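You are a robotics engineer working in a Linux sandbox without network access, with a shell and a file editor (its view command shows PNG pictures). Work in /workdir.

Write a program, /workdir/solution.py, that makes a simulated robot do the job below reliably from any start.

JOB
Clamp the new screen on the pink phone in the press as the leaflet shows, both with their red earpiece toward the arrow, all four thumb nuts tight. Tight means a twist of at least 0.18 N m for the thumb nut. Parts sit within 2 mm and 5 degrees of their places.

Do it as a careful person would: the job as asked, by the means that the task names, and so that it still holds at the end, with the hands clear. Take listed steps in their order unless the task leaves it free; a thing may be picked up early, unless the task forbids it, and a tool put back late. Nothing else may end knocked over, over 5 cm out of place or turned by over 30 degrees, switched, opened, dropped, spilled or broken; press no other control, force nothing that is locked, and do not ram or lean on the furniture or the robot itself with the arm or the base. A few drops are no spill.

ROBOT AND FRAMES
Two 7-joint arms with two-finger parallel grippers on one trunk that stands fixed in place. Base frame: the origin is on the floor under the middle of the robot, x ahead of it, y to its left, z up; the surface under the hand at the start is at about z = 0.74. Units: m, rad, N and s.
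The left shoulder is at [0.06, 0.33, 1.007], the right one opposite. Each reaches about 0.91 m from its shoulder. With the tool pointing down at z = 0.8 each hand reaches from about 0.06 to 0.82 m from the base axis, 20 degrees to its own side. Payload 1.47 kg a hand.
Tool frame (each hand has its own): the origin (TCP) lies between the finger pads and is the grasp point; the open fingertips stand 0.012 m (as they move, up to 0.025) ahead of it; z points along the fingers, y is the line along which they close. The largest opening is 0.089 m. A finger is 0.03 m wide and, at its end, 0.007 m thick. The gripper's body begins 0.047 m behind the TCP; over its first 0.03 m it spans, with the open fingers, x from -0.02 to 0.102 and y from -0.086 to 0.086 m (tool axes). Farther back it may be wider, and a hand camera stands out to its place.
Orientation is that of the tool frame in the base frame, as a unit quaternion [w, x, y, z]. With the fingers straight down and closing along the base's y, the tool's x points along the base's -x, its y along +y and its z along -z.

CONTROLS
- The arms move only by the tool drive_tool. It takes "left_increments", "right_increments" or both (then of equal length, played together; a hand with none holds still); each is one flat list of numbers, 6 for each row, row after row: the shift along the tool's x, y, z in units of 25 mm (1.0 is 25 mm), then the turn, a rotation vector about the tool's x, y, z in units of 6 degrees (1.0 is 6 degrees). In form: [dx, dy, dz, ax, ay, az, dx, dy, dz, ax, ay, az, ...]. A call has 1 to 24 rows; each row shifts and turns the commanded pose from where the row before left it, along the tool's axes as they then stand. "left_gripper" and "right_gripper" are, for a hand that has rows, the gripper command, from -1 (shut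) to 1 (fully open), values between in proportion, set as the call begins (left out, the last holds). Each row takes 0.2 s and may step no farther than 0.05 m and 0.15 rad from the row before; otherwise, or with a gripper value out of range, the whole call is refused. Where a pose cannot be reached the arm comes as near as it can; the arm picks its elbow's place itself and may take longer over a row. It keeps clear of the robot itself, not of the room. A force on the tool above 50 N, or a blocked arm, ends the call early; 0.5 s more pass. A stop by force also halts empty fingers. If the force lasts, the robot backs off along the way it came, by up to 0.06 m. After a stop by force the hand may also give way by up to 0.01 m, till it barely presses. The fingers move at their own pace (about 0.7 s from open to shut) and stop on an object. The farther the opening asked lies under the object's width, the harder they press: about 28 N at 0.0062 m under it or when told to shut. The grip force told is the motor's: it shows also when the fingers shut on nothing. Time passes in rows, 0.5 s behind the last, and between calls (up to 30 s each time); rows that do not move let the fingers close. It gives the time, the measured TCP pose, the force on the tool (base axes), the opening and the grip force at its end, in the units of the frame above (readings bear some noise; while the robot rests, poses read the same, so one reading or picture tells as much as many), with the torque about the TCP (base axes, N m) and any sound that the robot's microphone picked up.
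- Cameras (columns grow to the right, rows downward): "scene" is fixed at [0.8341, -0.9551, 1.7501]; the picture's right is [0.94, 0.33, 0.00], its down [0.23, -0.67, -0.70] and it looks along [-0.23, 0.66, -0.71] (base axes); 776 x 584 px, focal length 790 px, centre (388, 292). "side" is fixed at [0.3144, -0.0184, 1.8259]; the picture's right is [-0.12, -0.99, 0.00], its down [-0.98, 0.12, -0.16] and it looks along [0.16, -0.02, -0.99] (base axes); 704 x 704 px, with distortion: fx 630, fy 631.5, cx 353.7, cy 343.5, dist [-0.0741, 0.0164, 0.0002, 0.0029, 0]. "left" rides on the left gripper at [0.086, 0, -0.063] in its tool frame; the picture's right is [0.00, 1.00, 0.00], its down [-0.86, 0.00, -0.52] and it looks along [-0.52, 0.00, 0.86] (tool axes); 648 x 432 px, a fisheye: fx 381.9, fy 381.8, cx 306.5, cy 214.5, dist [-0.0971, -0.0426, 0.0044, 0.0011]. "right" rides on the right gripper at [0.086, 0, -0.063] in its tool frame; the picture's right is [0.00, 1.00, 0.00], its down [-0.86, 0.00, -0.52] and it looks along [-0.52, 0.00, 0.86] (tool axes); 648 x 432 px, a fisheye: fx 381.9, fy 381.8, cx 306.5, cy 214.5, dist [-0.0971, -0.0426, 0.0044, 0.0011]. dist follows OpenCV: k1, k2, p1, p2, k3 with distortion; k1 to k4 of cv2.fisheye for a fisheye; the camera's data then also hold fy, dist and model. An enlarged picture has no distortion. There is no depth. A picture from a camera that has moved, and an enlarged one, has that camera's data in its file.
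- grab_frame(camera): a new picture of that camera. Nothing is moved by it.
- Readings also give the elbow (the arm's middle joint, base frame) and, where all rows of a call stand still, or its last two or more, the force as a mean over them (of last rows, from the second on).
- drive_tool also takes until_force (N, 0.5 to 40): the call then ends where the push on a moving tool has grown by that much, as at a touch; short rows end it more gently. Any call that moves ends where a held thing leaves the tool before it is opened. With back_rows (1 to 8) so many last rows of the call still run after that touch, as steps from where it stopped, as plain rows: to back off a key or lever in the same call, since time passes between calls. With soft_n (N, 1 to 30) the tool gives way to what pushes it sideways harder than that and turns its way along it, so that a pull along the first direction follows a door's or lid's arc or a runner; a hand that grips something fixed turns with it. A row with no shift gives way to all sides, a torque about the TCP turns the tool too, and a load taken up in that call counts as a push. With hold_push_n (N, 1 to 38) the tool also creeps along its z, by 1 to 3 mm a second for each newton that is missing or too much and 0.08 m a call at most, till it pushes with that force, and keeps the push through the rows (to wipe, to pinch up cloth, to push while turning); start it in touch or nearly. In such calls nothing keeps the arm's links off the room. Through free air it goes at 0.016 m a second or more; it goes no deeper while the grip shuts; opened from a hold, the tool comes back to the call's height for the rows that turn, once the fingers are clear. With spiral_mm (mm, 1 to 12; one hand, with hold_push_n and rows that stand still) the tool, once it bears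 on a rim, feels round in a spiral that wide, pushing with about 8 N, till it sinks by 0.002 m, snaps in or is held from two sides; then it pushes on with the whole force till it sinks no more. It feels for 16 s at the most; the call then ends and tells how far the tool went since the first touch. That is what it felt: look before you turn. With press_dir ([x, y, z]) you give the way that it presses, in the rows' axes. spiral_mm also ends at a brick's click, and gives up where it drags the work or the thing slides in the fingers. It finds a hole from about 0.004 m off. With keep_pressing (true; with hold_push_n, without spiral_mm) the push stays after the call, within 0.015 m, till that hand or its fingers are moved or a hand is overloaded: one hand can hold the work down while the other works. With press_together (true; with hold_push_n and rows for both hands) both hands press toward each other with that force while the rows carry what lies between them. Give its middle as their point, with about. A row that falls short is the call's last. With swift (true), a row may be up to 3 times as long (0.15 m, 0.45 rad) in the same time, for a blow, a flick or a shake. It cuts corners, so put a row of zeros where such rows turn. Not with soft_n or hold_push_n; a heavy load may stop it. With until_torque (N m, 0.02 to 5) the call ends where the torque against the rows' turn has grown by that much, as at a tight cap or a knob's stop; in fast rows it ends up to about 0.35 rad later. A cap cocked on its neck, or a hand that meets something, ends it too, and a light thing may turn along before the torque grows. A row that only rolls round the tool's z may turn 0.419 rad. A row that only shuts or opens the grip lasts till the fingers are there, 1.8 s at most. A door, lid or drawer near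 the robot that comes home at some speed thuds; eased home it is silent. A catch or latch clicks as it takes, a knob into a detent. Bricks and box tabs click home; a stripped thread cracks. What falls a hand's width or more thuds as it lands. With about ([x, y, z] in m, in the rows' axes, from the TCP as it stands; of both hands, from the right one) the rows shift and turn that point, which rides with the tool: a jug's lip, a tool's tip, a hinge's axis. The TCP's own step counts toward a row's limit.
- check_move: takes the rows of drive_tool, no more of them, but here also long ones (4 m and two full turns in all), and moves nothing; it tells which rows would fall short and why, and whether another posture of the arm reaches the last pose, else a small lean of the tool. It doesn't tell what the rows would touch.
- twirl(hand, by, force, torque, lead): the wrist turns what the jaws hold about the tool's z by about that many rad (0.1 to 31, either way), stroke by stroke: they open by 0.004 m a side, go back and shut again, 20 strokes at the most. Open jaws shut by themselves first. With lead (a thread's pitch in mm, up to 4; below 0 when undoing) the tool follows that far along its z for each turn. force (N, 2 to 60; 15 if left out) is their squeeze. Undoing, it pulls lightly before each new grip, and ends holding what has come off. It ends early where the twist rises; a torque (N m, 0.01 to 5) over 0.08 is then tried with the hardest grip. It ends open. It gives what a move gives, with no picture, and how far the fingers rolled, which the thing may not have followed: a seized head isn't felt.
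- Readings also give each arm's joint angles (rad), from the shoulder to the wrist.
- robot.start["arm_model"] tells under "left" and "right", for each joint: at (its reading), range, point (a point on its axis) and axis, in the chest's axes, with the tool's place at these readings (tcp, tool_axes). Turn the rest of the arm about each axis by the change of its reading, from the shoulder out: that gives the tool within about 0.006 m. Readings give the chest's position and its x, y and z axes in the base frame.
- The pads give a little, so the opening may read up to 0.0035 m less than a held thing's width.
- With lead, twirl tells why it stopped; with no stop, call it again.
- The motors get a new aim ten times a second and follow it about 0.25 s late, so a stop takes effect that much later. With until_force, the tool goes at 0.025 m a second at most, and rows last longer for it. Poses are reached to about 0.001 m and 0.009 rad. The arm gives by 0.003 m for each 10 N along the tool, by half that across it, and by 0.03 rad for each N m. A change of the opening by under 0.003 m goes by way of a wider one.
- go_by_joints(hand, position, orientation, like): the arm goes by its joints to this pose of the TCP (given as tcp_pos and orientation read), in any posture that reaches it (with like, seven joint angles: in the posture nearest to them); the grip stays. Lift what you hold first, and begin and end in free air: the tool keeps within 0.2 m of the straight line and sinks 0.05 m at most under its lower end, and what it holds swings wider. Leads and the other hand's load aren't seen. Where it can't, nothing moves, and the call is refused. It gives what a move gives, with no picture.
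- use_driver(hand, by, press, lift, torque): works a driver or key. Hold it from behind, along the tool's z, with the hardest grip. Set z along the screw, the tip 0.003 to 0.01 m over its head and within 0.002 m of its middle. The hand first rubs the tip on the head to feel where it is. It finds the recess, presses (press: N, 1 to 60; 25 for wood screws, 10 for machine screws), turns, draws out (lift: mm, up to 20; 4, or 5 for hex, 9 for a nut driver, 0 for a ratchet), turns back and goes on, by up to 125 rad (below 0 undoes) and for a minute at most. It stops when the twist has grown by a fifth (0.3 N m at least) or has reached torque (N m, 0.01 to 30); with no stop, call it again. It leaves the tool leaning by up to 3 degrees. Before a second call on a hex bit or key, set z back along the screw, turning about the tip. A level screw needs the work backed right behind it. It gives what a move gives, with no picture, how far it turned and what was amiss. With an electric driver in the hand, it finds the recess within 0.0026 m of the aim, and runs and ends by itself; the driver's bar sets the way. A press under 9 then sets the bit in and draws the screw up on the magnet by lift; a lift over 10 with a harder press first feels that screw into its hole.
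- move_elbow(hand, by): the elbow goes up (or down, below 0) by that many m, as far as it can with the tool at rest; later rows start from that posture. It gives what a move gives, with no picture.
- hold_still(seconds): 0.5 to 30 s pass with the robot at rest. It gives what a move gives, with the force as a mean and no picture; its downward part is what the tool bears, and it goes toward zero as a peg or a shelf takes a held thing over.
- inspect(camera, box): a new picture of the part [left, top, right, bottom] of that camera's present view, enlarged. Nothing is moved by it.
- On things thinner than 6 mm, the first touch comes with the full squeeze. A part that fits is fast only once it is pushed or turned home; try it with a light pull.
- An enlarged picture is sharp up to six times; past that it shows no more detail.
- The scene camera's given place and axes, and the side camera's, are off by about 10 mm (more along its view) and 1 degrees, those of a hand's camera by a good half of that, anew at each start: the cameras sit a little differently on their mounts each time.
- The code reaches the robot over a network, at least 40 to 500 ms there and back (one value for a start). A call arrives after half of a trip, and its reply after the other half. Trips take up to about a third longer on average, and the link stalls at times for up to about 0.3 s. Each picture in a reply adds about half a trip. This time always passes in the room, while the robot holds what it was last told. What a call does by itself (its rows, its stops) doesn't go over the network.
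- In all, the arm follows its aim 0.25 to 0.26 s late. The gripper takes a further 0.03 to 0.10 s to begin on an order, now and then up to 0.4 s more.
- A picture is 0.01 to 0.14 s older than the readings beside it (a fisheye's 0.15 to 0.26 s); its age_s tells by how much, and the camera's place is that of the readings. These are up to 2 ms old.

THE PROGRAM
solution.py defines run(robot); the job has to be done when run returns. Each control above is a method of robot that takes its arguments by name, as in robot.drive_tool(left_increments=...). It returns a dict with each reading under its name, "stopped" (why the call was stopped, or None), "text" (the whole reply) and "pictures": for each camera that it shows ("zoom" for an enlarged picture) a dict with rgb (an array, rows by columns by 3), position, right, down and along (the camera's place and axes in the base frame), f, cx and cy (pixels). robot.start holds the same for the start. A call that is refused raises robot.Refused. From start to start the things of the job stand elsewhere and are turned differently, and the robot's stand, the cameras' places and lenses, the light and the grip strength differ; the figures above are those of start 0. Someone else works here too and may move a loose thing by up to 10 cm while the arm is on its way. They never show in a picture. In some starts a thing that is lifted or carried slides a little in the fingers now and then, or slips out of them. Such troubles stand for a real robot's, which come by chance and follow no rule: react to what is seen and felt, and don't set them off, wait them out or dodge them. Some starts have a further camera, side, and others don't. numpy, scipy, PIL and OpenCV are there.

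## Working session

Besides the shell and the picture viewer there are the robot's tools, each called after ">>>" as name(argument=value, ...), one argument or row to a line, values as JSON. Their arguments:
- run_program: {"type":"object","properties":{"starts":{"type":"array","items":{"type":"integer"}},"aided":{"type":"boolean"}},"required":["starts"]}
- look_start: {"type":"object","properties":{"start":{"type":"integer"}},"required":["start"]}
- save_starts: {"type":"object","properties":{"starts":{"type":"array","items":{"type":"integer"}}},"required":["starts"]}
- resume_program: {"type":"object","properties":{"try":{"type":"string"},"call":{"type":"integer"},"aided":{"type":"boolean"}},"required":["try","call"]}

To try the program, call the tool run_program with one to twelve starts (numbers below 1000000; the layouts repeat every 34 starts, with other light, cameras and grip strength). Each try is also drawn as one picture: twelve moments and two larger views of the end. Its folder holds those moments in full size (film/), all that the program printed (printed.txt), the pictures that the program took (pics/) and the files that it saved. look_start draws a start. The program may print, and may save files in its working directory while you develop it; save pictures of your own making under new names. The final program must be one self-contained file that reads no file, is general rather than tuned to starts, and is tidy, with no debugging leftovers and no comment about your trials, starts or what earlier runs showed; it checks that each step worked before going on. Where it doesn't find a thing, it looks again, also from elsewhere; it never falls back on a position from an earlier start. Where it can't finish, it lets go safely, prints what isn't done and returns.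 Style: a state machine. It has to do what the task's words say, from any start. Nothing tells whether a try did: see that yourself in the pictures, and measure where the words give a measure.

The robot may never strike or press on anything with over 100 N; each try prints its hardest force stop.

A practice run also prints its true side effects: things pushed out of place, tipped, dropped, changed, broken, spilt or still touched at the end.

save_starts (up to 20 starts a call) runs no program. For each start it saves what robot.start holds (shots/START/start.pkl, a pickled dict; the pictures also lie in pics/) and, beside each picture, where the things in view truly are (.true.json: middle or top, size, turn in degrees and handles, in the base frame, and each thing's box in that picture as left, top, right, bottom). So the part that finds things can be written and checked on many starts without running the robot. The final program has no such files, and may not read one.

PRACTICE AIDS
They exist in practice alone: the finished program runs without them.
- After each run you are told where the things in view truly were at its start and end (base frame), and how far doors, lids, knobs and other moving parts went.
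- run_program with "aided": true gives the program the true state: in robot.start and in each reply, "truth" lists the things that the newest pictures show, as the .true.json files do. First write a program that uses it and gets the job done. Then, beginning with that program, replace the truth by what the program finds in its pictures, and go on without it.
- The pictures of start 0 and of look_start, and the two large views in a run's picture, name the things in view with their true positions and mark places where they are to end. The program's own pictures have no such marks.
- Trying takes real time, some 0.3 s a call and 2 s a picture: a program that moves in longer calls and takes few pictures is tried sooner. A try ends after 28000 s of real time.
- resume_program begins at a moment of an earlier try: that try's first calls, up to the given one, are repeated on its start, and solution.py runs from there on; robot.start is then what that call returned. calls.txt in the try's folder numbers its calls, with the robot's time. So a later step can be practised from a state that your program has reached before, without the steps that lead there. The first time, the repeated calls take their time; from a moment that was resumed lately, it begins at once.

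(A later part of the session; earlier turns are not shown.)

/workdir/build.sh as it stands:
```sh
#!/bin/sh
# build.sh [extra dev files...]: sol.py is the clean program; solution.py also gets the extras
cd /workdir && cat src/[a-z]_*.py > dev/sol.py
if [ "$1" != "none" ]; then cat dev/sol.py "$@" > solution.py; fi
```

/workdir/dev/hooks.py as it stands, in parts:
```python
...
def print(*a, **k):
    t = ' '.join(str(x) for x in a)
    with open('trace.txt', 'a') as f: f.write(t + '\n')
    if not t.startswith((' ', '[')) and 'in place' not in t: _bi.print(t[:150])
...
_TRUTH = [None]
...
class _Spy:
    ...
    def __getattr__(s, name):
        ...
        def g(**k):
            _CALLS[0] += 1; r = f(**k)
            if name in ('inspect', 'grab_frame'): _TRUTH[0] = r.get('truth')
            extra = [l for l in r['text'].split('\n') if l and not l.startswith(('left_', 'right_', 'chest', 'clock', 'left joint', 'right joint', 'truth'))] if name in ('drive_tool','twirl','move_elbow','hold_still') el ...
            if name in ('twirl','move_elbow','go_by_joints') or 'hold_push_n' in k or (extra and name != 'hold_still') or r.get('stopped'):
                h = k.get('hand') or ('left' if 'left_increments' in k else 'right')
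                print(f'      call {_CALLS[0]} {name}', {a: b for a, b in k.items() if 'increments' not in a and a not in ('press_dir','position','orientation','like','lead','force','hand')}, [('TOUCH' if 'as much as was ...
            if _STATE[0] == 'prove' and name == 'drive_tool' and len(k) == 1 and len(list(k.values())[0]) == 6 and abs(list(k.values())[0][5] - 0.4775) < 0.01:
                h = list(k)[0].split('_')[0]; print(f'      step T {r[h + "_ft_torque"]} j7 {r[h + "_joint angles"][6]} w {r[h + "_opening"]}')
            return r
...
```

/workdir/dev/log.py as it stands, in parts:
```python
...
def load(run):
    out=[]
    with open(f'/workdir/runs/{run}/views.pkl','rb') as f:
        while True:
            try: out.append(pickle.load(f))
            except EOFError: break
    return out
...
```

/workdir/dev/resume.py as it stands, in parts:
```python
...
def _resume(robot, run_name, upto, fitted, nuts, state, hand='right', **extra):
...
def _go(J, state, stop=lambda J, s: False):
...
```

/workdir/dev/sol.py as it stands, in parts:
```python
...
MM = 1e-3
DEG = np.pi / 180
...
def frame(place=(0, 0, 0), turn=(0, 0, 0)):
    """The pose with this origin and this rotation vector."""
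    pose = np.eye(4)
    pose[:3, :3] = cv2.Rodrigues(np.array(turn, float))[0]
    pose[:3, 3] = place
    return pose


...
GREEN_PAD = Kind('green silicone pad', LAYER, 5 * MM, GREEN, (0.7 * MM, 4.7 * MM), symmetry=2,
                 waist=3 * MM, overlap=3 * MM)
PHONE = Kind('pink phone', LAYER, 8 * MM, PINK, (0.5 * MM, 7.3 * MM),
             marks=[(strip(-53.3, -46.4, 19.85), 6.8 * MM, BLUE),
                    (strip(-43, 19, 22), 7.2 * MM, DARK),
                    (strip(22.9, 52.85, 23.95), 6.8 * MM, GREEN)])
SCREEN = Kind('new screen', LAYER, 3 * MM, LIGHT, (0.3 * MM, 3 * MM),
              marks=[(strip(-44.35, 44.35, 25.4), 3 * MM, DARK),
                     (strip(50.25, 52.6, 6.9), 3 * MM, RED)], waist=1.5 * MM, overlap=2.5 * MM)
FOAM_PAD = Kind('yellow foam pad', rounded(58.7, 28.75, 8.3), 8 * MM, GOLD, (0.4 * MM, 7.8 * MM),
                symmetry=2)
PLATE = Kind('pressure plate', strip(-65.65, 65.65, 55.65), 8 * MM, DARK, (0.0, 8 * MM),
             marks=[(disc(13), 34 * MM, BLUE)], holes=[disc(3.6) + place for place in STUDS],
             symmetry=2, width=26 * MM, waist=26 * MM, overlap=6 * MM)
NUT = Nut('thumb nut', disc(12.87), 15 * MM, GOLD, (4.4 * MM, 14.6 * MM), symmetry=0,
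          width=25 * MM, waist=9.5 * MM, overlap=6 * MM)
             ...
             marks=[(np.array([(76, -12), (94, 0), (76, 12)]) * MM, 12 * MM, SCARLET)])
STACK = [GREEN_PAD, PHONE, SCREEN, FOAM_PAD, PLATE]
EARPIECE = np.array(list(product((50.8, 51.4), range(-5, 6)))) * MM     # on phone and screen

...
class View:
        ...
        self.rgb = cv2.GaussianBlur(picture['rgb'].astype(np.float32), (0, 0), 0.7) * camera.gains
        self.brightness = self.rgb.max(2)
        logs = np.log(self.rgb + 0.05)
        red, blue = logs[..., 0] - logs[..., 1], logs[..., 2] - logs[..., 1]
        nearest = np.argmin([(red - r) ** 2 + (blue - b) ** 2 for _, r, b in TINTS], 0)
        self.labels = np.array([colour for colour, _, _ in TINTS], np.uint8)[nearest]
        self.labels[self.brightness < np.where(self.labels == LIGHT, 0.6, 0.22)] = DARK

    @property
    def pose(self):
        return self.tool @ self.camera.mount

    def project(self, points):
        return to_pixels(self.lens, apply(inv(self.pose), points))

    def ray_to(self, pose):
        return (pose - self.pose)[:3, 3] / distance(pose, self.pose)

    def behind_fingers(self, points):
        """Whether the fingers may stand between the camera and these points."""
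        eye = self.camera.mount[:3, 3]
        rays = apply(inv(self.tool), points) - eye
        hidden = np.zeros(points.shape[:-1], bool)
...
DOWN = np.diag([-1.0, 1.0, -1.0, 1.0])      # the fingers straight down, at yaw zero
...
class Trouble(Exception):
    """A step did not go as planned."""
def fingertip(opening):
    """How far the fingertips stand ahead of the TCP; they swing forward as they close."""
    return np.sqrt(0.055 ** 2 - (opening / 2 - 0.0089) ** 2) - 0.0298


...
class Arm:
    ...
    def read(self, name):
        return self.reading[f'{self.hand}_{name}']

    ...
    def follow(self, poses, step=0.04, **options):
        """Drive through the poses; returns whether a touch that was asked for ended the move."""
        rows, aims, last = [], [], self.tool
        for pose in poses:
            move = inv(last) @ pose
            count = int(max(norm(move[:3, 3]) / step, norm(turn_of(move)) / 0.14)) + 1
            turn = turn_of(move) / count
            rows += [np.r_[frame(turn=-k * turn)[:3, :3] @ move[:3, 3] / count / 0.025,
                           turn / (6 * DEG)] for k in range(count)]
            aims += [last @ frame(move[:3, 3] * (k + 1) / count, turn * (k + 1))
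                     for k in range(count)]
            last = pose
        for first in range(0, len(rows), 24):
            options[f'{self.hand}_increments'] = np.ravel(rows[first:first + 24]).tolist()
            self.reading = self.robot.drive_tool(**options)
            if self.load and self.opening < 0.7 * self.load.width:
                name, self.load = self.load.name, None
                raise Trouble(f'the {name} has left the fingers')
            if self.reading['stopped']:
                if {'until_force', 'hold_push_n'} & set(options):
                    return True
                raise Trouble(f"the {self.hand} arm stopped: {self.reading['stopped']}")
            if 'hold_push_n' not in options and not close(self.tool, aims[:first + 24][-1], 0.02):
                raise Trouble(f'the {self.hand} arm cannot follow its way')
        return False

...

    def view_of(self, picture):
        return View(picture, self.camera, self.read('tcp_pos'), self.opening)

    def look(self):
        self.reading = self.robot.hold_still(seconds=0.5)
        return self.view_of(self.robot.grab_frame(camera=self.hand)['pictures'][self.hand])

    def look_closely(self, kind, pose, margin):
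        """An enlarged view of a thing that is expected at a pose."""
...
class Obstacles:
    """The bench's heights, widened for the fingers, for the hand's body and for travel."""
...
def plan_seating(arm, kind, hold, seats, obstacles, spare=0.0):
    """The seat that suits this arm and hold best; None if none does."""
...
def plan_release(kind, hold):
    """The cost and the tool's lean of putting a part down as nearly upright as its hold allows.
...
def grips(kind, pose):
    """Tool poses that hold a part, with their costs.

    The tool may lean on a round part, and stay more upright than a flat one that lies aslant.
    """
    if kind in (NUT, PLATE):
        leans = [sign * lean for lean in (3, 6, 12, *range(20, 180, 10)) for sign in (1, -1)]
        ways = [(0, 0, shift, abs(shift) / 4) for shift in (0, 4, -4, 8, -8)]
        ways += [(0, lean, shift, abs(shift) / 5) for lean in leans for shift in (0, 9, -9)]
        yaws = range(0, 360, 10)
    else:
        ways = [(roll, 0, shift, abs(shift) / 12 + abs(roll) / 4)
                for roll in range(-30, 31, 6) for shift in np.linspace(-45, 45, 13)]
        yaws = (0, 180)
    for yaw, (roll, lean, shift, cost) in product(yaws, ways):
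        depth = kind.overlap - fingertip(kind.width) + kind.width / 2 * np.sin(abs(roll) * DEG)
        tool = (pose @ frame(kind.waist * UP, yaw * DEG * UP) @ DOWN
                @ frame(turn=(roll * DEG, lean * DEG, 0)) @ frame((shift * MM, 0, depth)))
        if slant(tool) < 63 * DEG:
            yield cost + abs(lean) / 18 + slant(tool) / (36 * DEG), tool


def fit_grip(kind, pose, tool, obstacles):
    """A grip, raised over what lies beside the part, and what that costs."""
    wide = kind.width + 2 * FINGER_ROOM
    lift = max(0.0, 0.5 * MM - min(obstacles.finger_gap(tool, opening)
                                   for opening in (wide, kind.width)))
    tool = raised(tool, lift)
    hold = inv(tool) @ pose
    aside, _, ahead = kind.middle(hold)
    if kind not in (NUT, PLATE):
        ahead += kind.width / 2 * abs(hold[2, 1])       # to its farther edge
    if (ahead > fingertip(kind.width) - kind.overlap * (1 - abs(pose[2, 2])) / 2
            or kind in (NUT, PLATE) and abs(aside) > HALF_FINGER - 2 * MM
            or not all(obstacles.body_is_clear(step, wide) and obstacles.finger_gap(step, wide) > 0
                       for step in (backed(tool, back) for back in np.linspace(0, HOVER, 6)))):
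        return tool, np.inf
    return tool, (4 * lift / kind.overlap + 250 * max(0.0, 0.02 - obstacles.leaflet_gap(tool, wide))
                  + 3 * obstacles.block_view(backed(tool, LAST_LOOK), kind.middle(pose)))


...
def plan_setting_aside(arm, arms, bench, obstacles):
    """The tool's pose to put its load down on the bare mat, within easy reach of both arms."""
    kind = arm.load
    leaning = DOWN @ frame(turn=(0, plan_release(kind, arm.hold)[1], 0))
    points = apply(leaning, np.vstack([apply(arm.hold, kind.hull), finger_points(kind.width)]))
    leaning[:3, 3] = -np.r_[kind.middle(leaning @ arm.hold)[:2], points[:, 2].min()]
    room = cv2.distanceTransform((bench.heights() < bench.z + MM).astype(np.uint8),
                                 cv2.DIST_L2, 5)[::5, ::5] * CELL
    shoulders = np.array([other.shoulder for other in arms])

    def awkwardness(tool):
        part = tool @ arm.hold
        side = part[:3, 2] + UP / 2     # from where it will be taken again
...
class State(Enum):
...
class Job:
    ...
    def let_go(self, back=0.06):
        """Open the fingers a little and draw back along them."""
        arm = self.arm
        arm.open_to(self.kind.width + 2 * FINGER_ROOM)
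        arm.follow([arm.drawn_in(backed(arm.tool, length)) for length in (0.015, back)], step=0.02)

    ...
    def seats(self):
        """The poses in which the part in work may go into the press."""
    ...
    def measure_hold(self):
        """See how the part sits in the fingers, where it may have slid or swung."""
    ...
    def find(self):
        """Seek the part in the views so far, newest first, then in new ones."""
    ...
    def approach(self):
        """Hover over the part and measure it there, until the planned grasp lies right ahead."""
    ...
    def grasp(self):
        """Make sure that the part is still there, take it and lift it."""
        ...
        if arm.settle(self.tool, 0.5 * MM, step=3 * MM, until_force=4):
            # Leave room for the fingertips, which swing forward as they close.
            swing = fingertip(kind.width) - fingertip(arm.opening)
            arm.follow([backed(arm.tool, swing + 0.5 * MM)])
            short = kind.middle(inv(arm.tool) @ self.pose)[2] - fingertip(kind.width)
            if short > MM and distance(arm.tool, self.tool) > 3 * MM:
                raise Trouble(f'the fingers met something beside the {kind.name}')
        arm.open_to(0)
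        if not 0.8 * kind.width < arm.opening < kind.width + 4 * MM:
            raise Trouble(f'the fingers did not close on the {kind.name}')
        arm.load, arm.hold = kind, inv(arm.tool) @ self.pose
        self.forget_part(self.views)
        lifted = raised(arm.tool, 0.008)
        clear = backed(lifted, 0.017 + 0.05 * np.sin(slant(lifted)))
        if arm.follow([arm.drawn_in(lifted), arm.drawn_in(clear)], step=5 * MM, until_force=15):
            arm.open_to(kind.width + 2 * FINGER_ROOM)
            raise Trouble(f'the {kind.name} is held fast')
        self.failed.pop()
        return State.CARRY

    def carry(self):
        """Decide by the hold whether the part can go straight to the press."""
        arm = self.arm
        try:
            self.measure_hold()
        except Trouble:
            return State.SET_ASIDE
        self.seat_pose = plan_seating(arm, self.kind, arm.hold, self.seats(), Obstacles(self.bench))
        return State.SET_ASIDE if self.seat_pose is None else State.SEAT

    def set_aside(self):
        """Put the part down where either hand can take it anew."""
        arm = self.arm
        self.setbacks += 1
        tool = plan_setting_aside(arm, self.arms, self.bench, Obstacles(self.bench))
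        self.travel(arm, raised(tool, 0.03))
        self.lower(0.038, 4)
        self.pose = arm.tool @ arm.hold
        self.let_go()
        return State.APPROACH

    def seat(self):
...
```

>>> resume_program(
  try="020_start81",
  call=143,
  aided=true,
)

```text
start 81: the program ran to its end; ended at 503 s after 103 calls; force stops 0; side effects: none; picture: runs/021_start81/film.png
truly, at the start (base frame, m): green silicone pad middle [0.551, 0.281, 0.755], turned -68.0 degrees; open pink phone middle [0.635, 0.317, 0.757], turned -63.0 degrees; new screen middle [0.466, 0.244, 0.754], turned -68.0 degrees; yellow foam pad middle [0.557, -0.116, 0.757], turned -89.0 degrees; pressure plate middle [0.719, -0.036, 0.769], turned 155.0 degrees; thumb nut middle [0.653, -0.336, 0.747], turned 172.0 degrees; thumb nut middle [0.684, -0.27, 0.753], turned 130.0 degrees; thumb nut middle [0.838, -0.265, 0.747], turned -140.0 degrees; thumb nut middle [0.558, -0.334, 0.747], turned 21.0 degrees; long parts board middle [0.551, 0.281, 0.746], turned -67.0 degrees
truly, at the end (base frame, m): green silicone pad middle [0.63, 0.095, 0.754], turned -90.0 degrees; open pink phone middle [0.63, 0.094, 0.761], turned -90.0 degrees; new screen middle [0.63, 0.095, 0.766], turned -90.0 degrees; yellow foam pad middle [0.557, -0.116, 0.757], turned -89.0 degrees; pressure plate middle [0.719, -0.036, 0.769], turned 155.0 degrees; thumb nut middle [0.653, -0.336, 0.747], turned 172.0 degrees; thumb nut middle [0.684, -0.27, 0.753], turned 130.0 degrees; thumb nut middle [0.838, -0.265, 0.747], turned -140.0 degrees; thumb nut middle [0.558, -0.334, 0.747], turned 21.0 degrees; long parts board middle [0.551, 0.281, 0.746], turned -67.0 degrees; square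 parts board middle [0.642, -0.158, 0.746], turned -91.0 degrees; leaflet middle [0.917, 0.094, 0.873], turned -89.0 degrees
GRASP: the fingers did not close on the new screen
APPROACH: the new screen is no longer there
GRASP: the fingers did not close on the new screen
APPROACH: the new screen is no longer there
real 407s calls 103
```

```bash
cd /workdir; cut -c1-220 runs/021_start81/trace.txt; cat dev/log.py | head -50
```

```text
[c0 111s/224s] FIND new screen left
   found [616.96 121.51 776.4 ] y94.6 t24.4
[c0 115s/224s] APPROACH new screen left
   measure #42 [616.5  121.53 777.23] y94.9 t26.0 share 0.74 1s err [ 0.16  0.58 -0.42] truth y-85.0 t26 
   grasp left [618.14 106.58 784.9 ] y-85.1 t176.0 lean -0 hold [-14.99   0.14   6.44] lean -0 stretch 0.511
[c5 129s/238s] GRASP new screen left
   settle 1 calls [ 0.11  0.47 -0.47] [ 6.16 -2.69  5.1 ] 
   settle 1 calls [ 0.2   0.25 -0.42] [-3.95  0.83 -3.47] 
GRASP: the fingers did not close on the new screen
[c11 136s/249s] RECOVER new screen left
[c15 140s/254s] FIND new screen left
   found [439.12 256.17 753.74] y-71.7 t1.6
[c15 166s/254s] APPROACH new screen left
   measure #46 [446.21 247.89 763.07] y-65.6 t9.7 share 0.22 4s err [-166.87  125.13  -14.45] truth y-91.0 t27 
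APPROACH: the new screen is no longer there
[c20 185s/286s] RECOVER new screen left
[c24 190s/294s] FIND new screen left
   found [621.87 123.01 772.25] y90.5 t12.6
[c34 241s/338s] APPROACH new screen left
   measure #52 [612.92 122.88 777.46] y88.9 t27.2 share 0.70 1s err [ 0.61 -0.14 -0.2 ] truth y-91.0 t27 
   grasp left [613.39 122.86 785.42] y88.9 t177.2 lean 0 hold [-0.   -0.11  6.62] lean -0 stretch 0.504
[c39 252s/349s] GRASP new screen left
   settle 1 calls [-0.01  0.84  0.25] [-5.73  1.69 -3.09] 
   settle 3 calls [-0.44  0.06  0.78] [ 2.69 -4.26  5.25] 
GRASP: the fingers did not close on the new screen
[c47 264s/366s] RECOVER new screen left
[c52 270s/374s] FIND new screen left
   found [611.15 120.7  761.14] y88.9 t0.5
[c52 273s/374s] APPROACH new screen left
   measure #56 [610.18 119.2  758.4 ] y95.1 t29.3 share 0.17 4s err [  5.71  -6.3  -34.29] truth y-117.0 t90 
APPROACH: the new screen is no longer there
[c58 289s/390s] RECOVER new screen left
[c60 292s/396s] FIND new screen left
   found [562.61 100.56 764.77] y0.8 t8.7
[c75 371s/456s] APPROACH new screen left
   measure #64 [562.89 101.92 758.87] y0.1 t17.9 share 0.88 1s err [ 0.49 -0.31  0.3 ] truth y-180.0 t18 
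   grasp left [557.47  98.77 778.28] y0.1 t162.1 lean 16 hold [-0.  -0.  18.9] lean -0 stretch 0.434
[c81 381s/471s] GRASP new screen left
   settle 1 calls [-0.11  0.42  0.78] [ 2.8  -0.67  5.64] 
   settle 1 calls [-0.01  0.01 -0.82] [-0.58 -3.    1.31] 
   tool [549.6  93.7 816.6] y0.2 t161.9 w 0.0579 j [0.07, 0.417, 0.476, 2.049, -0.759, 0.689, 1.108]
[c88 389s/483s] CARRY new screen left
   measure #66 [554.66  96.56 797.35] y0.1 t17.8 share 0.87 1s err [ 0.26 -0.67 -0.22] truth y-180.0 t18 hold [-0.42  0.2  18.39] lean 0
[c90 391s/484s] SEAT new screen left
   measure #67 [630.57  94.93 785.45] y89.7 t0.2 share 0.73 1s err [-0.43 -0.08 -0.05] truth y-90.0 t0 hold [-0.43  0.19 18.35] lean 0
   settle 3 calls [-0.17 -0.29  0.37] [-5.98 -0.9  -4.24] 
   measure #68 [630.12  95.05 775.33] y89.7 t0.2 share 0.80 1s err [ 0.13  0.05 -0.17] truth y-90.0 t0 hold [-0.41  0.18 18.36] lean 0
      call 99 drive_tool {'until_force': 5} ['TOUCH'] [0.6299, 0.0954, 0.7859] F [0.7, 0.3, 1.4] T [0.0, 0.02, -0.02] w 0.0579
   lower gap 1.1 [629.97  95.15 766.03] y89.6 t0.3 tool [629.9  95.4 785.9] y89.7 t179.4 j [0.157, 0.733, 0.298, 1.559, -0.262, 0.897, 2.114]
   tool [629.9  94.4 845.2] y90.2 t179.4 w 0.0667 j [0.155, 0.644, 0.309, 1.524, -0.223, 1.018, 2.098]
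[c101 405s/502s] CHECK new screen left
   measure #69 [630.48  94.87 764.64] y89.8 t0.2 share 0.67 1s err [ 0.48 -0.12  0.14] truth y-90.0 t0 
the new screen is in place
   miss [ 0.15 -0.35 -0.34] y-0.1 t0.2
real 407s calls 103
from off import *
import sol as S
def load(run):
    out=[]
    with open(f'/workdir/runs/{run}/views.pkl','rb') as f:
        while True:
            try: out.append(pickle.load(f))
            except EOFError: break
    return out
def view(e,camera=None):
    pic=dict(e['pic']); pic['rgb']=cv2.imdecode(e['png'],1)
    if camera is None:
        camera=S.Camera.__new__(S.Camera); camera.__dict__.update(e['camera'])
    return S.View(pic,camera,e['place'],e['opening'])
def bgr(e): return cv2.imdecode(e['png'],1)[...,::-1].copy()
KINDS={k.name:k for k in S.STACK+[S.NUT]}
if __name__=='__main__':
    L=load(sys.argv[1]); idx=[int(a) for a in sys.argv[4:]] or range(len(L)); ims=[]
    for i in idx:
        im=bgr(L[i]); cv2.putText(im,f"{i} {L[i]['state']} {L[i]['hand']}",(5,22),0,0.8,(0,0,255),2); ims.append(im)
    mont.mont(ims,'/workdir/v/a.png',int(sys.argv[2]),int(sys.argv[3]))
```

```bash
cd /workdir/dev; python3 log.py 021_start81 3 560 1 2 3 11 12 13 14 15 16; cat ../runs/021_start81/calls.txt | sed -n 150,158p
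```

```text
150 243.4 s drive_tool
151 244.4 s hold_still
152 244.5 s inspect
153 248.0 s drive_tool
154 249.2 s drive_tool
155 250.9 s drive_tool
156 252.5 s drive_tool
157 253.6 s hold_still
158 253.6 s grab_frame
```

View /workdir/v/a.png

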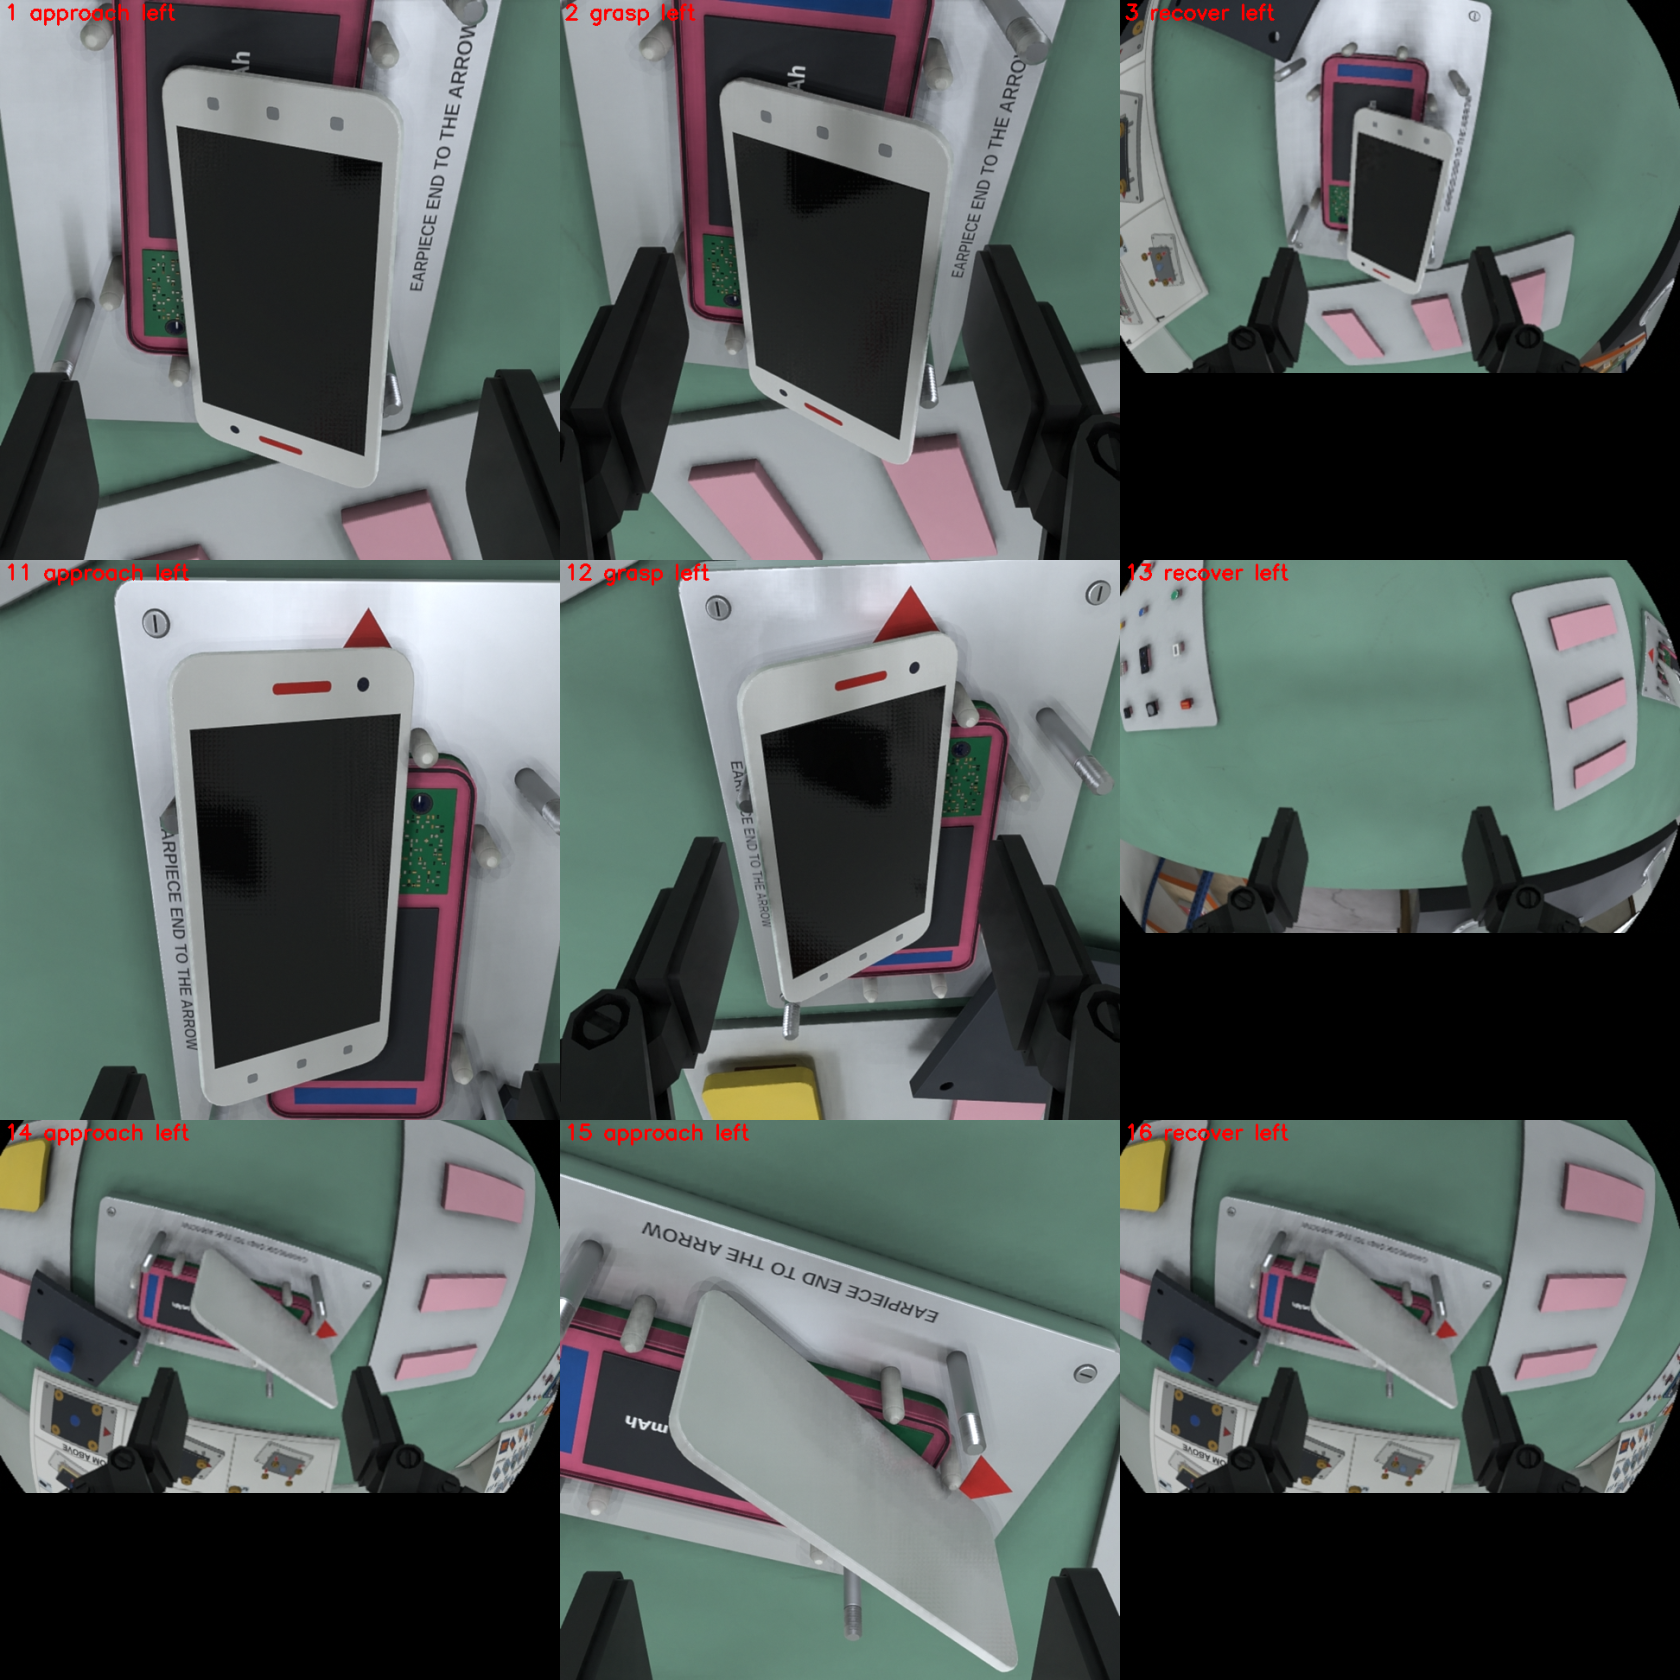

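```bash
cd /workdir; python3 - <<'E'
p='dev/hooks.py'; s=open(p).read()
s=s.replace("            if _STATE[0] == 'prove' and name","""            if _STATE[0] == 'grasp' and name == 'drive_tool' and -1.0 in (k.get('left_gripper'), k.get('right_gripper')):
                h = 'left' if 'left_gripper' in k else 'right'; print(f'      shut w {r[h + "_opening"]} F {r[h + "_wrist_force"]} T {r[h + "_ft_torque"]}')
            if _STATE[0] == 'prove' and name""")
open(p,'w').write(s)
E
cat > dev/cases.py <<'E'

def run(robot):
    t = robot.start['clock']; near = lambda x: abs(t - x) < 1.0
    if near(224.3):
        J = _resume(robot, '020_start81', 40, 2, 0, None, 'left')
        J.find(); J.approach()
        try: J.grasp()
        except Trouble as t: print(t)
        J.arm.look_closely(J.kind, J.pose, 30 * MM); J.arm.look()
        r = robot.inspect(camera='scene', box=[280, 150, 480, 300]); cv2.imwrite('scene_zoom.png', r['pictures']['zoom']['rgb'][..., ::-1])
        print(' ', [x for x in _TRUTH[0] if 'screen' in x['name']])
    else: print('unknown moment', t)
E
./build.sh dev/hooks.py dev/resume.py dev/cases.py
```

```text
(no output)
```

>>> resume_program(
  try="020_start81",
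  call=143,
  aided=true,
)

```text
start 81: the program ran to its end; ended at 249 s after 18 calls; force stops 0; side effects: sp screen is still touched; picture: runs/022_start81/film.png
truly, at the start (base frame, m): green silicone pad middle [0.551, 0.281, 0.755], turned -68.0 degrees; open pink phone middle [0.635, 0.317, 0.757], turned -63.0 degrees; new screen middle [0.466, 0.244, 0.754], turned -68.0 degrees; yellow foam pad middle [0.557, -0.116, 0.757], turned -89.0 degrees; pressure plate middle [0.719, -0.036, 0.769], turned 155.0 degrees; thumb nut middle [0.653, -0.336, 0.747], turned 172.0 degrees; thumb nut middle [0.684, -0.27, 0.753], turned 130.0 degrees; thumb nut middle [0.838, -0.265, 0.747], turned -140.0 degrees; thumb nut middle [0.558, -0.334, 0.747], turned 21.0 degrees; long parts board middle [0.551, 0.281, 0.746], turned -67.0 degrees
truly, at the end (base frame, m): green silicone pad middle [0.63, 0.095, 0.754], turned -90.0 degrees; open pink phone middle [0.631, 0.095, 0.761], turned -90.0 degrees; new screen middle [0.621, 0.123, 0.795], turned -86.0 degrees; yellow foam pad middle [0.557, -0.116, 0.757], turned -89.0 degrees; pressure plate middle [0.719, -0.036, 0.769], turned 155.0 degrees; thumb nut middle [0.653, -0.336, 0.747], turned 172.0 degrees; thumb nut middle [0.684, -0.27, 0.753], turned 130.0 degrees; thumb nut middle [0.838, -0.265, 0.747], turned -140.0 degrees; thumb nut middle [0.558, -0.334, 0.747], turned 21.0 degrees; long parts board middle [0.551, 0.281, 0.746], turned -67.0 degrees; square parts board middle [0.642, -0.158, 0.746], turned -91.0 degrees; leaflet middle [0.917, 0.094, 0.873], turned -89.0 degrees
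the fingers did not close on the new screen
```

```bash
cd /workdir/dev; cut -c1-400 ../runs/022_start81/trace.txt | tail -8; python3 log.py 022_start81 2 700 3 4
```

```text
   grasp left [618.19 106.55 784.9 ] y-85.1 t176.0 lean -0 hold [-14.98   0.16   6.62] lean -0 stretch 0.511
[c5 14s/234s] GRASP new screen left
   settle 2 calls [-0.03 -0.23 -0.83] [-0.14  5.63 -0.88] 
   settle 2 calls [-0.53 -0.22  0.32] [-6.78 -4.56 -0.5 ] 
      call 13 drive_tool {'left_gripper': -1.0} ['stopped in row 1 (left hand): the held thing left the tool; the commanded pose is now the measured one'] [0.6221, 0.1071, 0.7904] F [5.6, 0.5, -0.4] T [-0.04, -0.13, -0.25] w 0.0032
      shut w 0.0032 F [5.6, 0.5, -0.4] T [-0.04, -0.13, -0.25]
the fingers did not close on the new screen
  [{'name': 'new screen', 'centre': [0.621, 0.123, 0.795], 'size': [0.118, 0.058, 0.003], 'yaw': -86.0, 'tilt': 86, 'foot_top_z': [0.766, 0.824]}]
```

View /workdir/v/a.png

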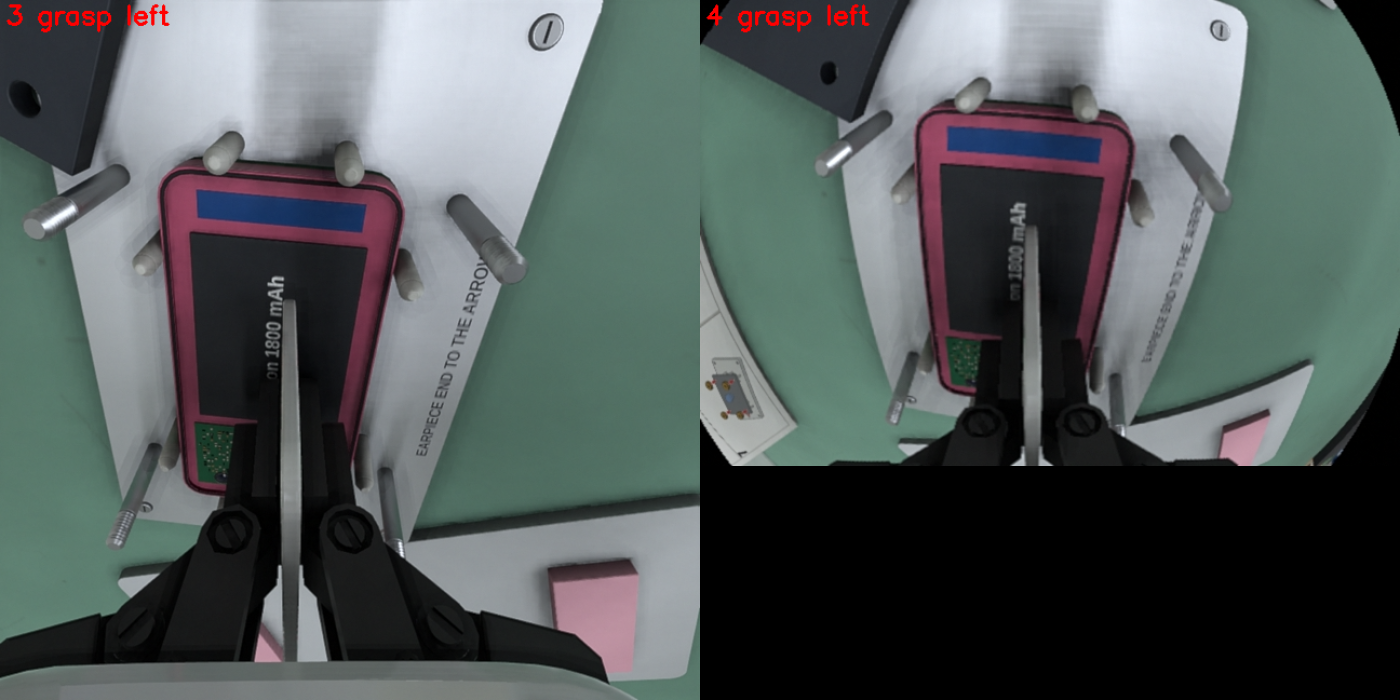

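```bash
cd /workdir; python3 - <<'E'
def sub(p,a,b):
    s=open(p).read(); assert s.count(a)==1,(p,a,s.count(a)); open(p,'w').write(s.replace(a,b))
sub('src/a_sight.py',"STACK = [GREEN_PAD, PHONE, SCREEN, FOAM_PAD, PLATE]\n","FLAT = [GREEN_PAD, PHONE, SCREEN, FOAM_PAD]\nSTACK = FLAT + [PLATE]\n")
sub('src/c_arm.py',"""            if self.load and self.opening < 0.7 * self.load.width:
                name, self.load = self.load.name, None
                raise Trouble(f'the {name} has left the fingers')
""","""            if self.load:
                self.feel_load()
""")
sub('src/c_arm.py',"""    def view_of(self, picture):""","""    def feel_load(self):
        \"\"\"Tell by the opening whether the load is in the fingers, and which way round.\"\"\"
        kind = self.load
        if self.holds_on_edge:
            roll = np.arctan2(self.hold[1, 2], -self.hold[2, 2])
            self.hold = frame(turn=(np.copysign(90 * DEG, roll) - roll, 0, 0)) @ self.hold
            self.hold[1:3, 3] = 0, fingertip(self.opening) - kind.width / 2
        elif not 0.75 * kind.width < self.opening < kind.width + 4 * MM:
            self.load = None
            raise Trouble(f'the {kind.name} is not in the fingers')

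    def view_of(self, picture):""")
sub('src/c_arm.py',"""    @property
    def is_twisted(self):""","""    @property
    def holds_on_edge(self):
        \"\"\"Whether a flat part, taken aslant, has swung upright between the pads.\"\"\"
        return self.load in FLAT and 1 * MM < self.opening < self.load.height + 3 * MM

    @property
    def is_twisted(self):""")
sub('src/e_job.py',"""        if not 0.8 * kind.width < arm.opening < kind.width + 4 * MM:
            raise Trouble(f'the fingers did not close on the {kind.name}')
        arm.load, arm.hold = kind, inv(arm.tool) @ self.pose
""","""        arm.load, arm.hold = kind, inv(arm.tool) @ self.pose
        arm.feel_load()
""")
sub('src/e_job.py',"""        try:
            self.measure_hold()
        except Trouble:
            return State.SET_ASIDE
        self.seat_pose = plan_seating(arm, self.kind, arm.hold, self.seats(), Obstacles(self.bench))
        return State.SET_ASIDE if self.seat_pose is None else State.SEAT
""","""        if arm.holds_on_edge:
            return State.SET_ASIDE
        try:
            self.measure_hold()
        except Trouble:
            return State.SET_ASIDE
        self.seat_pose = plan_seating(arm, self.kind, arm.hold, self.seats(), Obstacles(self.bench))
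        return State.SET_ASIDE if self.seat_pose is None else State.SEAT
""")
sub('src/e_job.py',"""        self.pose = arm.tool @ arm.hold
        self.let_go()
        return State.APPROACH
""","""        self.pose, topples = arm.tool @ arm.hold, arm.holds_on_edge
        self.let_go()
        return State.RECOVER if topples else State.APPROACH
""")
sub('src/d_plan.py',"""    leaning = DOWN @ frame(turn=(0, plan_release(kind, arm.hold)[1], 0))
""","""    roll = -15 * DEG * arm.hold[1, 2] * arm.holds_on_edge      # so that it sinks onto its back
    leaning = DOWN @ frame(turn=(roll, plan_release(kind, arm.hold)[1], 0))
""")
sub('src/d_plan.py',"    if kind not in (NUT, PLATE):\n","    if kind in FLAT:\n")
sub('src/d_plan.py',"            or kind in (NUT, PLATE) and abs(aside)","            or kind not in FLAT and abs(aside)")
sub('src/d_plan.py',"    if kind in (NUT, PLATE):\n        leans","    if kind not in FLAT:\n        leans")
E
cat > dev/cases.py <<'E'

def run(robot):
    t = robot.start['clock']; near = lambda x: abs(t - x) < 1.0
    if near(224.3):
        J = _resume(robot, '020_start81', 40, 2, 0, None, 'left'); _go(J, State.FIND, lambda J, s: len(J.bench.fitted) >= 3)
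    else: print('unknown moment', t)
E
python3 - <<'E'
p='/workdir/dev/hooks.py'; s=open(p).read()
s=s.replace("""            if _STATE[0] == 'grasp' and name == 'drive_tool' and -1.0 in (k.get('left_gripper'), k.get('right_gripper')):""","""            if name == 'drive_tool' and (_STATE[0] == 'grasp' and -1.0 in (k.get('left_gripper'), k.get('right_gripper')) or _STATE[0] == 'set_aside' and {'left_gripper', 'right_gripper'} & set(k)):""")
open(p,'w').write(s)
E
./build.sh dev/hooks.py dev/resume.py dev/cases.py; cd dev; python3 - <<'E'
import sol as S, numpy as np
# sign check: the part's normal must rise when the tool rolls
for side in (1,-1):
    hold=S.frame(turn=(side*np.pi/2,0,0))@S.DOWN
    roll=-15*S.DEG*hold[1,2]
    print(hold[:3,2].round(2),(S.DOWN@S.frame(turn=(roll,0,0))@hold)[:3,2].round(2))
E
```

```text
[ 0.  1. -0.] [0.   0.97 0.26]
[ 0. -1. -0.] [ 0.   -0.97  0.26]
```

>>> resume_program(
  try="020_start81",
  call=143,
  aided=true,
)

```text
start 81: the program ran to its end; ended at 373 s after 92 calls; force stops 0; side effects: none; picture: runs/023_start81/film.png
truly, at the start (base frame, m): green silicone pad middle [0.551, 0.281, 0.755], turned -68.0 degrees; open pink phone middle [0.635, 0.317, 0.757], turned -63.0 degrees; new screen middle [0.466, 0.244, 0.754], turned -68.0 degrees; yellow foam pad middle [0.557, -0.116, 0.757], turned -89.0 degrees; pressure plate middle [0.719, -0.036, 0.769], turned 155.0 degrees; thumb nut middle [0.653, -0.336, 0.747], turned 172.0 degrees; thumb nut middle [0.684, -0.27, 0.753], turned 130.0 degrees; thumb nut middle [0.838, -0.265, 0.747], turned -140.0 degrees; thumb nut middle [0.558, -0.334, 0.747], turned 21.0 degrees; long parts board middle [0.551, 0.281, 0.746], turned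 -67.0 degrees
truly, at the end (base frame, m): green silicone pad middle [0.63, 0.095, 0.754], turned -90.0 degrees; open pink phone middle [0.631, 0.095, 0.761], turned -90.0 degrees; new screen middle [0.63, 0.094, 0.766], turned -90.0 degrees; yellow foam pad middle [0.557, -0.116, 0.757], turned -89.0 degrees; pressure plate middle [0.719, -0.036, 0.769], turned 155.0 degrees; thumb nut middle [0.653, -0.336, 0.747], turned 172.0 degrees; thumb nut middle [0.684, -0.27, 0.753], turned 130.0 degrees; thumb nut middle [0.838, -0.265, 0.747], turned -140.0 degrees; thumb nut middle [0.558, -0.334, 0.747], turned 21.0 degrees; long parts board middle [0.551, 0.281, 0.746], turned -67.0 degrees; square parts board middle [0.642, -0.158, 0.746], turned -91.0 degrees; leaflet middle [0.917, 0.094, 0.873], turned -89.0 degrees
GRASP: the new screen is not in the fingers
GRASP: the new screen is not in the fingers
real 123s calls 92
```

```bash
cd /workdir; cut -c1-260 runs/023_start81/trace.txt
```

```text
[c0 2s/224s] FIND new screen left
   found [616.96 121.51 776.4 ] y94.6 t24.4
[c0 5s/224s] APPROACH new screen left
   measure #42 [616.5  121.64 777.17] y94.9 t26.0 share 0.74 1s err [ 0.15  0.68 -0.48] truth y-85.0 t26 
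   grasp left [618.13 106.68 784.9 ] y-85.1 t176.0 lean -0 hold [-14.99   0.15   6.48] lean 0 stretch 0.511
[c5 15s/235s] GRASP new screen left
   settle 1 calls [ 0.84 -0.03  0.16] [ 1.28  4.55 -3.46] 
   settle 4 calls [-0.29  0.17  0.39] [ 5.83 -2.23 -0.41] 
      shut w 0.0032 F [2.2, 1.6, 7.0] T [0.03, -0.05, -0.19]
   tool [617.7 106.5 813.3] y-85.0 t176.2 w 0.003 j [0.536, 0.583, -0.168, 1.719, 0.075, 0.794, -1.136]
[c15 24s/251s] CARRY new screen left
[c15 24s/251s] SET_ASIDE new screen left
      call 17 drive_tool {'until_force': 4} ['TOUCH'] [0.4209, 0.0178, 0.7666] F [-0.3, 0.9, 1.5] T [0.05, 0.05, -0.02] w 0.003
   lower gap 0.0 [408.98  28.17 770.76] y135.2 t75.0 tool [420.9  17.8 766.6] y-45.1 t165.0 j [1.124, 0.394, -0.333, 2.213, -0.253, 0.576, 0.243]
      shut w 0.0673 F [0.2, 0.4, 2.4] T [-0.07, 0.06, 0.0]
[c19 32s/260s] RECOVER new screen left
[c23 35s/264s] FIND new screen left
   found [410.94  35.04 739.51] y136.8 t0.4
[c23 37s/264s] APPROACH new screen left
   measure #46 [407.09  36.39 751.57] y137.2 t0.4 share 0.93 1s err [-3.9   1.4  12.07] truth y-43.0 t0 
   grasp right [407.21  36.45 771.96] y-42.8 t179.6 lean -0 hold [-0.   0.  18.9] lean -0 stretch 0.430
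[c29 48s/280s] GRASP new screen right
   settle 1 calls [-0.09 -0.62 -0.37] [ 2.94 -1.81 -4.19] 
   settle 3 calls [-0.67  0.15  0.05] [ 3.27  4.49 -1.58] 
      shut w 0.0001 F [-0.4, 0.1, 0.1] T [-0.02, 0.01, 0.01]
GRASP: the new screen is not in the fingers
[c37 55s/291s] RECOVER new screen right
[c41 58s/295s] FIND new screen right
   found [407.49  36.56 751.14] y137.1 t0.5
[c41 59s/295s] APPROACH new screen right
   measure #50 [414.39  33.48 751.86] y137.2 t0.4 share 0.93 1s err [ 3.38 -1.52 12.36] truth y-43.0 t0 
   grasp right [414.27  33.42 772.25] y137.2 t179.6 lean -0 hold [ 0.  -0.  18.9] lean 0 stretch 0.430
[c47 68s/307s] GRASP new screen right
   settle 1 calls [-0.55  0.03 -0.15] [ 2.69 -1.49  2.06] 
   settle 1 calls [ 0.3   0.43 -0.05] [ 2.69 -1.49  2.06] 
      shut w 0.0003 F [0.1, -0.3, 0.2] T [0.02, 0.01, 0.01]
GRASP: the new screen is not in the fingers
[c53 74s/317s] RECOVER new screen right
[c58 79s/326s] FIND new screen right
   found [414.08  33.31 751.49] y137.1 t0.2
[c58 81s/326s] APPROACH new screen right
   measure #54 [410.25  34.79 740.  ] y136.9 t0.1 share 0.93 1s err [-0.74 -0.21  0.5 ] truth y-43.0 t0 
   grasp left [410.29  34.79 761.93] y-43.1 t179.9 lean -0 hold [ 0.   -0.   20.43] lean 0 stretch 0.382
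[c63 90s/336s] GRASP new screen left
   settle 3 calls [ 0.32 -0.14  0.17] [-1.48  3.1   0.15] 
   settle 2 calls [-0.01  0.16  0.17] [ 1.17 -6.55  0.14] 
      shut w 0.0579 F [-0.1, 0.0, 0.4] T [0.02, 0.01, 0.03]
   tool [409.7  34.7 787.5] y-43.0 t179.7 w 0.0579 j [1.117, 0.286, -0.41, 2.288, 0.209, 0.595, -0.202]
[c73 98s/351s] CARRY new screen left
   measure #56 [409.63  34.41 764.96] y136.8 t0.4 share 0.95 1s err [-0.38 -0.6  -0.54] truth y-43.0 t0 hold [-0.03  0.27 20.94] lean 0
[c75 101s/352s] SEAT new screen left
   measure #57 [630.44  94.58 783.96] y89.8 t0.4 share 0.72 1s err [ 0.45 -0.41 -0.54] truth y-90.0 t0 hold [ 0.05  0.29 20.85] lean 0
   settle 4 calls [-0.11  0.4  -0.32] [ 1.06  2.36 -2.1 ] 
   measure #58 [630.4   94.76 774.93] y89.8 t0.1 share 0.78 1s err [-0.6  -0.24 -0.57] truth y-90.0 t0 hold [ 0.05  0.28 20.87] lean 0
      call 85 drive_tool {'until_force': 5} ['TOUCH'] [0.6308, 0.0945, 0.7919] F [-0.7, 0.1, 0.7] T [0.02, -0.03, 0.02] w 0.0579
   lower gap 4.6 [630.32  94.37 769.53] y89.8 t0.2 tool [630.8  94.5 791.9] y-90.1 t179.4 j [0.642, 0.733, -0.325, 1.546, 0.281, 0.918, -1.349]
      call 86 drive_tool {'hold_push_n': 6, 'soft_n': 1.5} [] [0.6308, 0.0944, 0.787] F [-0.7, 1.6, 5.3] T [0.03, 0.1, 0.01] w 0.0579
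   measure #59 [630.31  94.34 764.58] y89.8 t0.2 share 0.74 1s err [0.31 0.33 0.08] truth y-90.0 t0 hold [-0.03  0.3  20.92] lean 0
   tool [630.3  95.7 841.6] y-90.1 t179.2 w 0.0669 j [0.642, 0.653, -0.332, 1.524, 0.243, 1.016, -1.326]
[c90 121s/372s] CHECK new screen left
   measure #60 [630.14  94.58 765.01] y89.9 t0.2 share 0.69 1s err [0.13 0.58 0.51] truth y-90.0 t0 
the new screen is in place
   miss [-0.14 -0.01  0.03] y-0.0 t0.2
real 123s calls 92
```

```bash
cd /workdir/dev; python3 - <<'E'
from log import *
L=load('020_start81')[:41]
print([(x['n'],x['state'][:4]) for x in L if x['hand']=='right'])
x=[x for x in L if x['hand']=='right'][-1]; print((x['camera']['mount']-x['camera']['stated'])[:3,3])
E
grep -m1 "  press" ../runs/020_start81/trace.txt | cut -c1-400; python3 log.py 023_start81 3 600 3 4 5
```

```text
[(1, 'surv'), (2, 'cali'), (3, 'cali'), (4, 'cali'), (5, 'cali'), (6, 'cali'), (7, 'cali'), (8, 'cali'), (9, 'cali'), (10, 'cali'), (11, 'cali')]
[0. 0. 0.]
   press [630.13  94.72 739.98] y89.9 t0.0 leaflet [814.   100.   739.98] y0.0 t0.0 [(array([12.01,  1.65, -9.65]), array([-3.69,  4.  ,  4.78])), (array([ 3.18, -0.08, 11.69]), array([4.98, 1.73, 5.06]))]
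```

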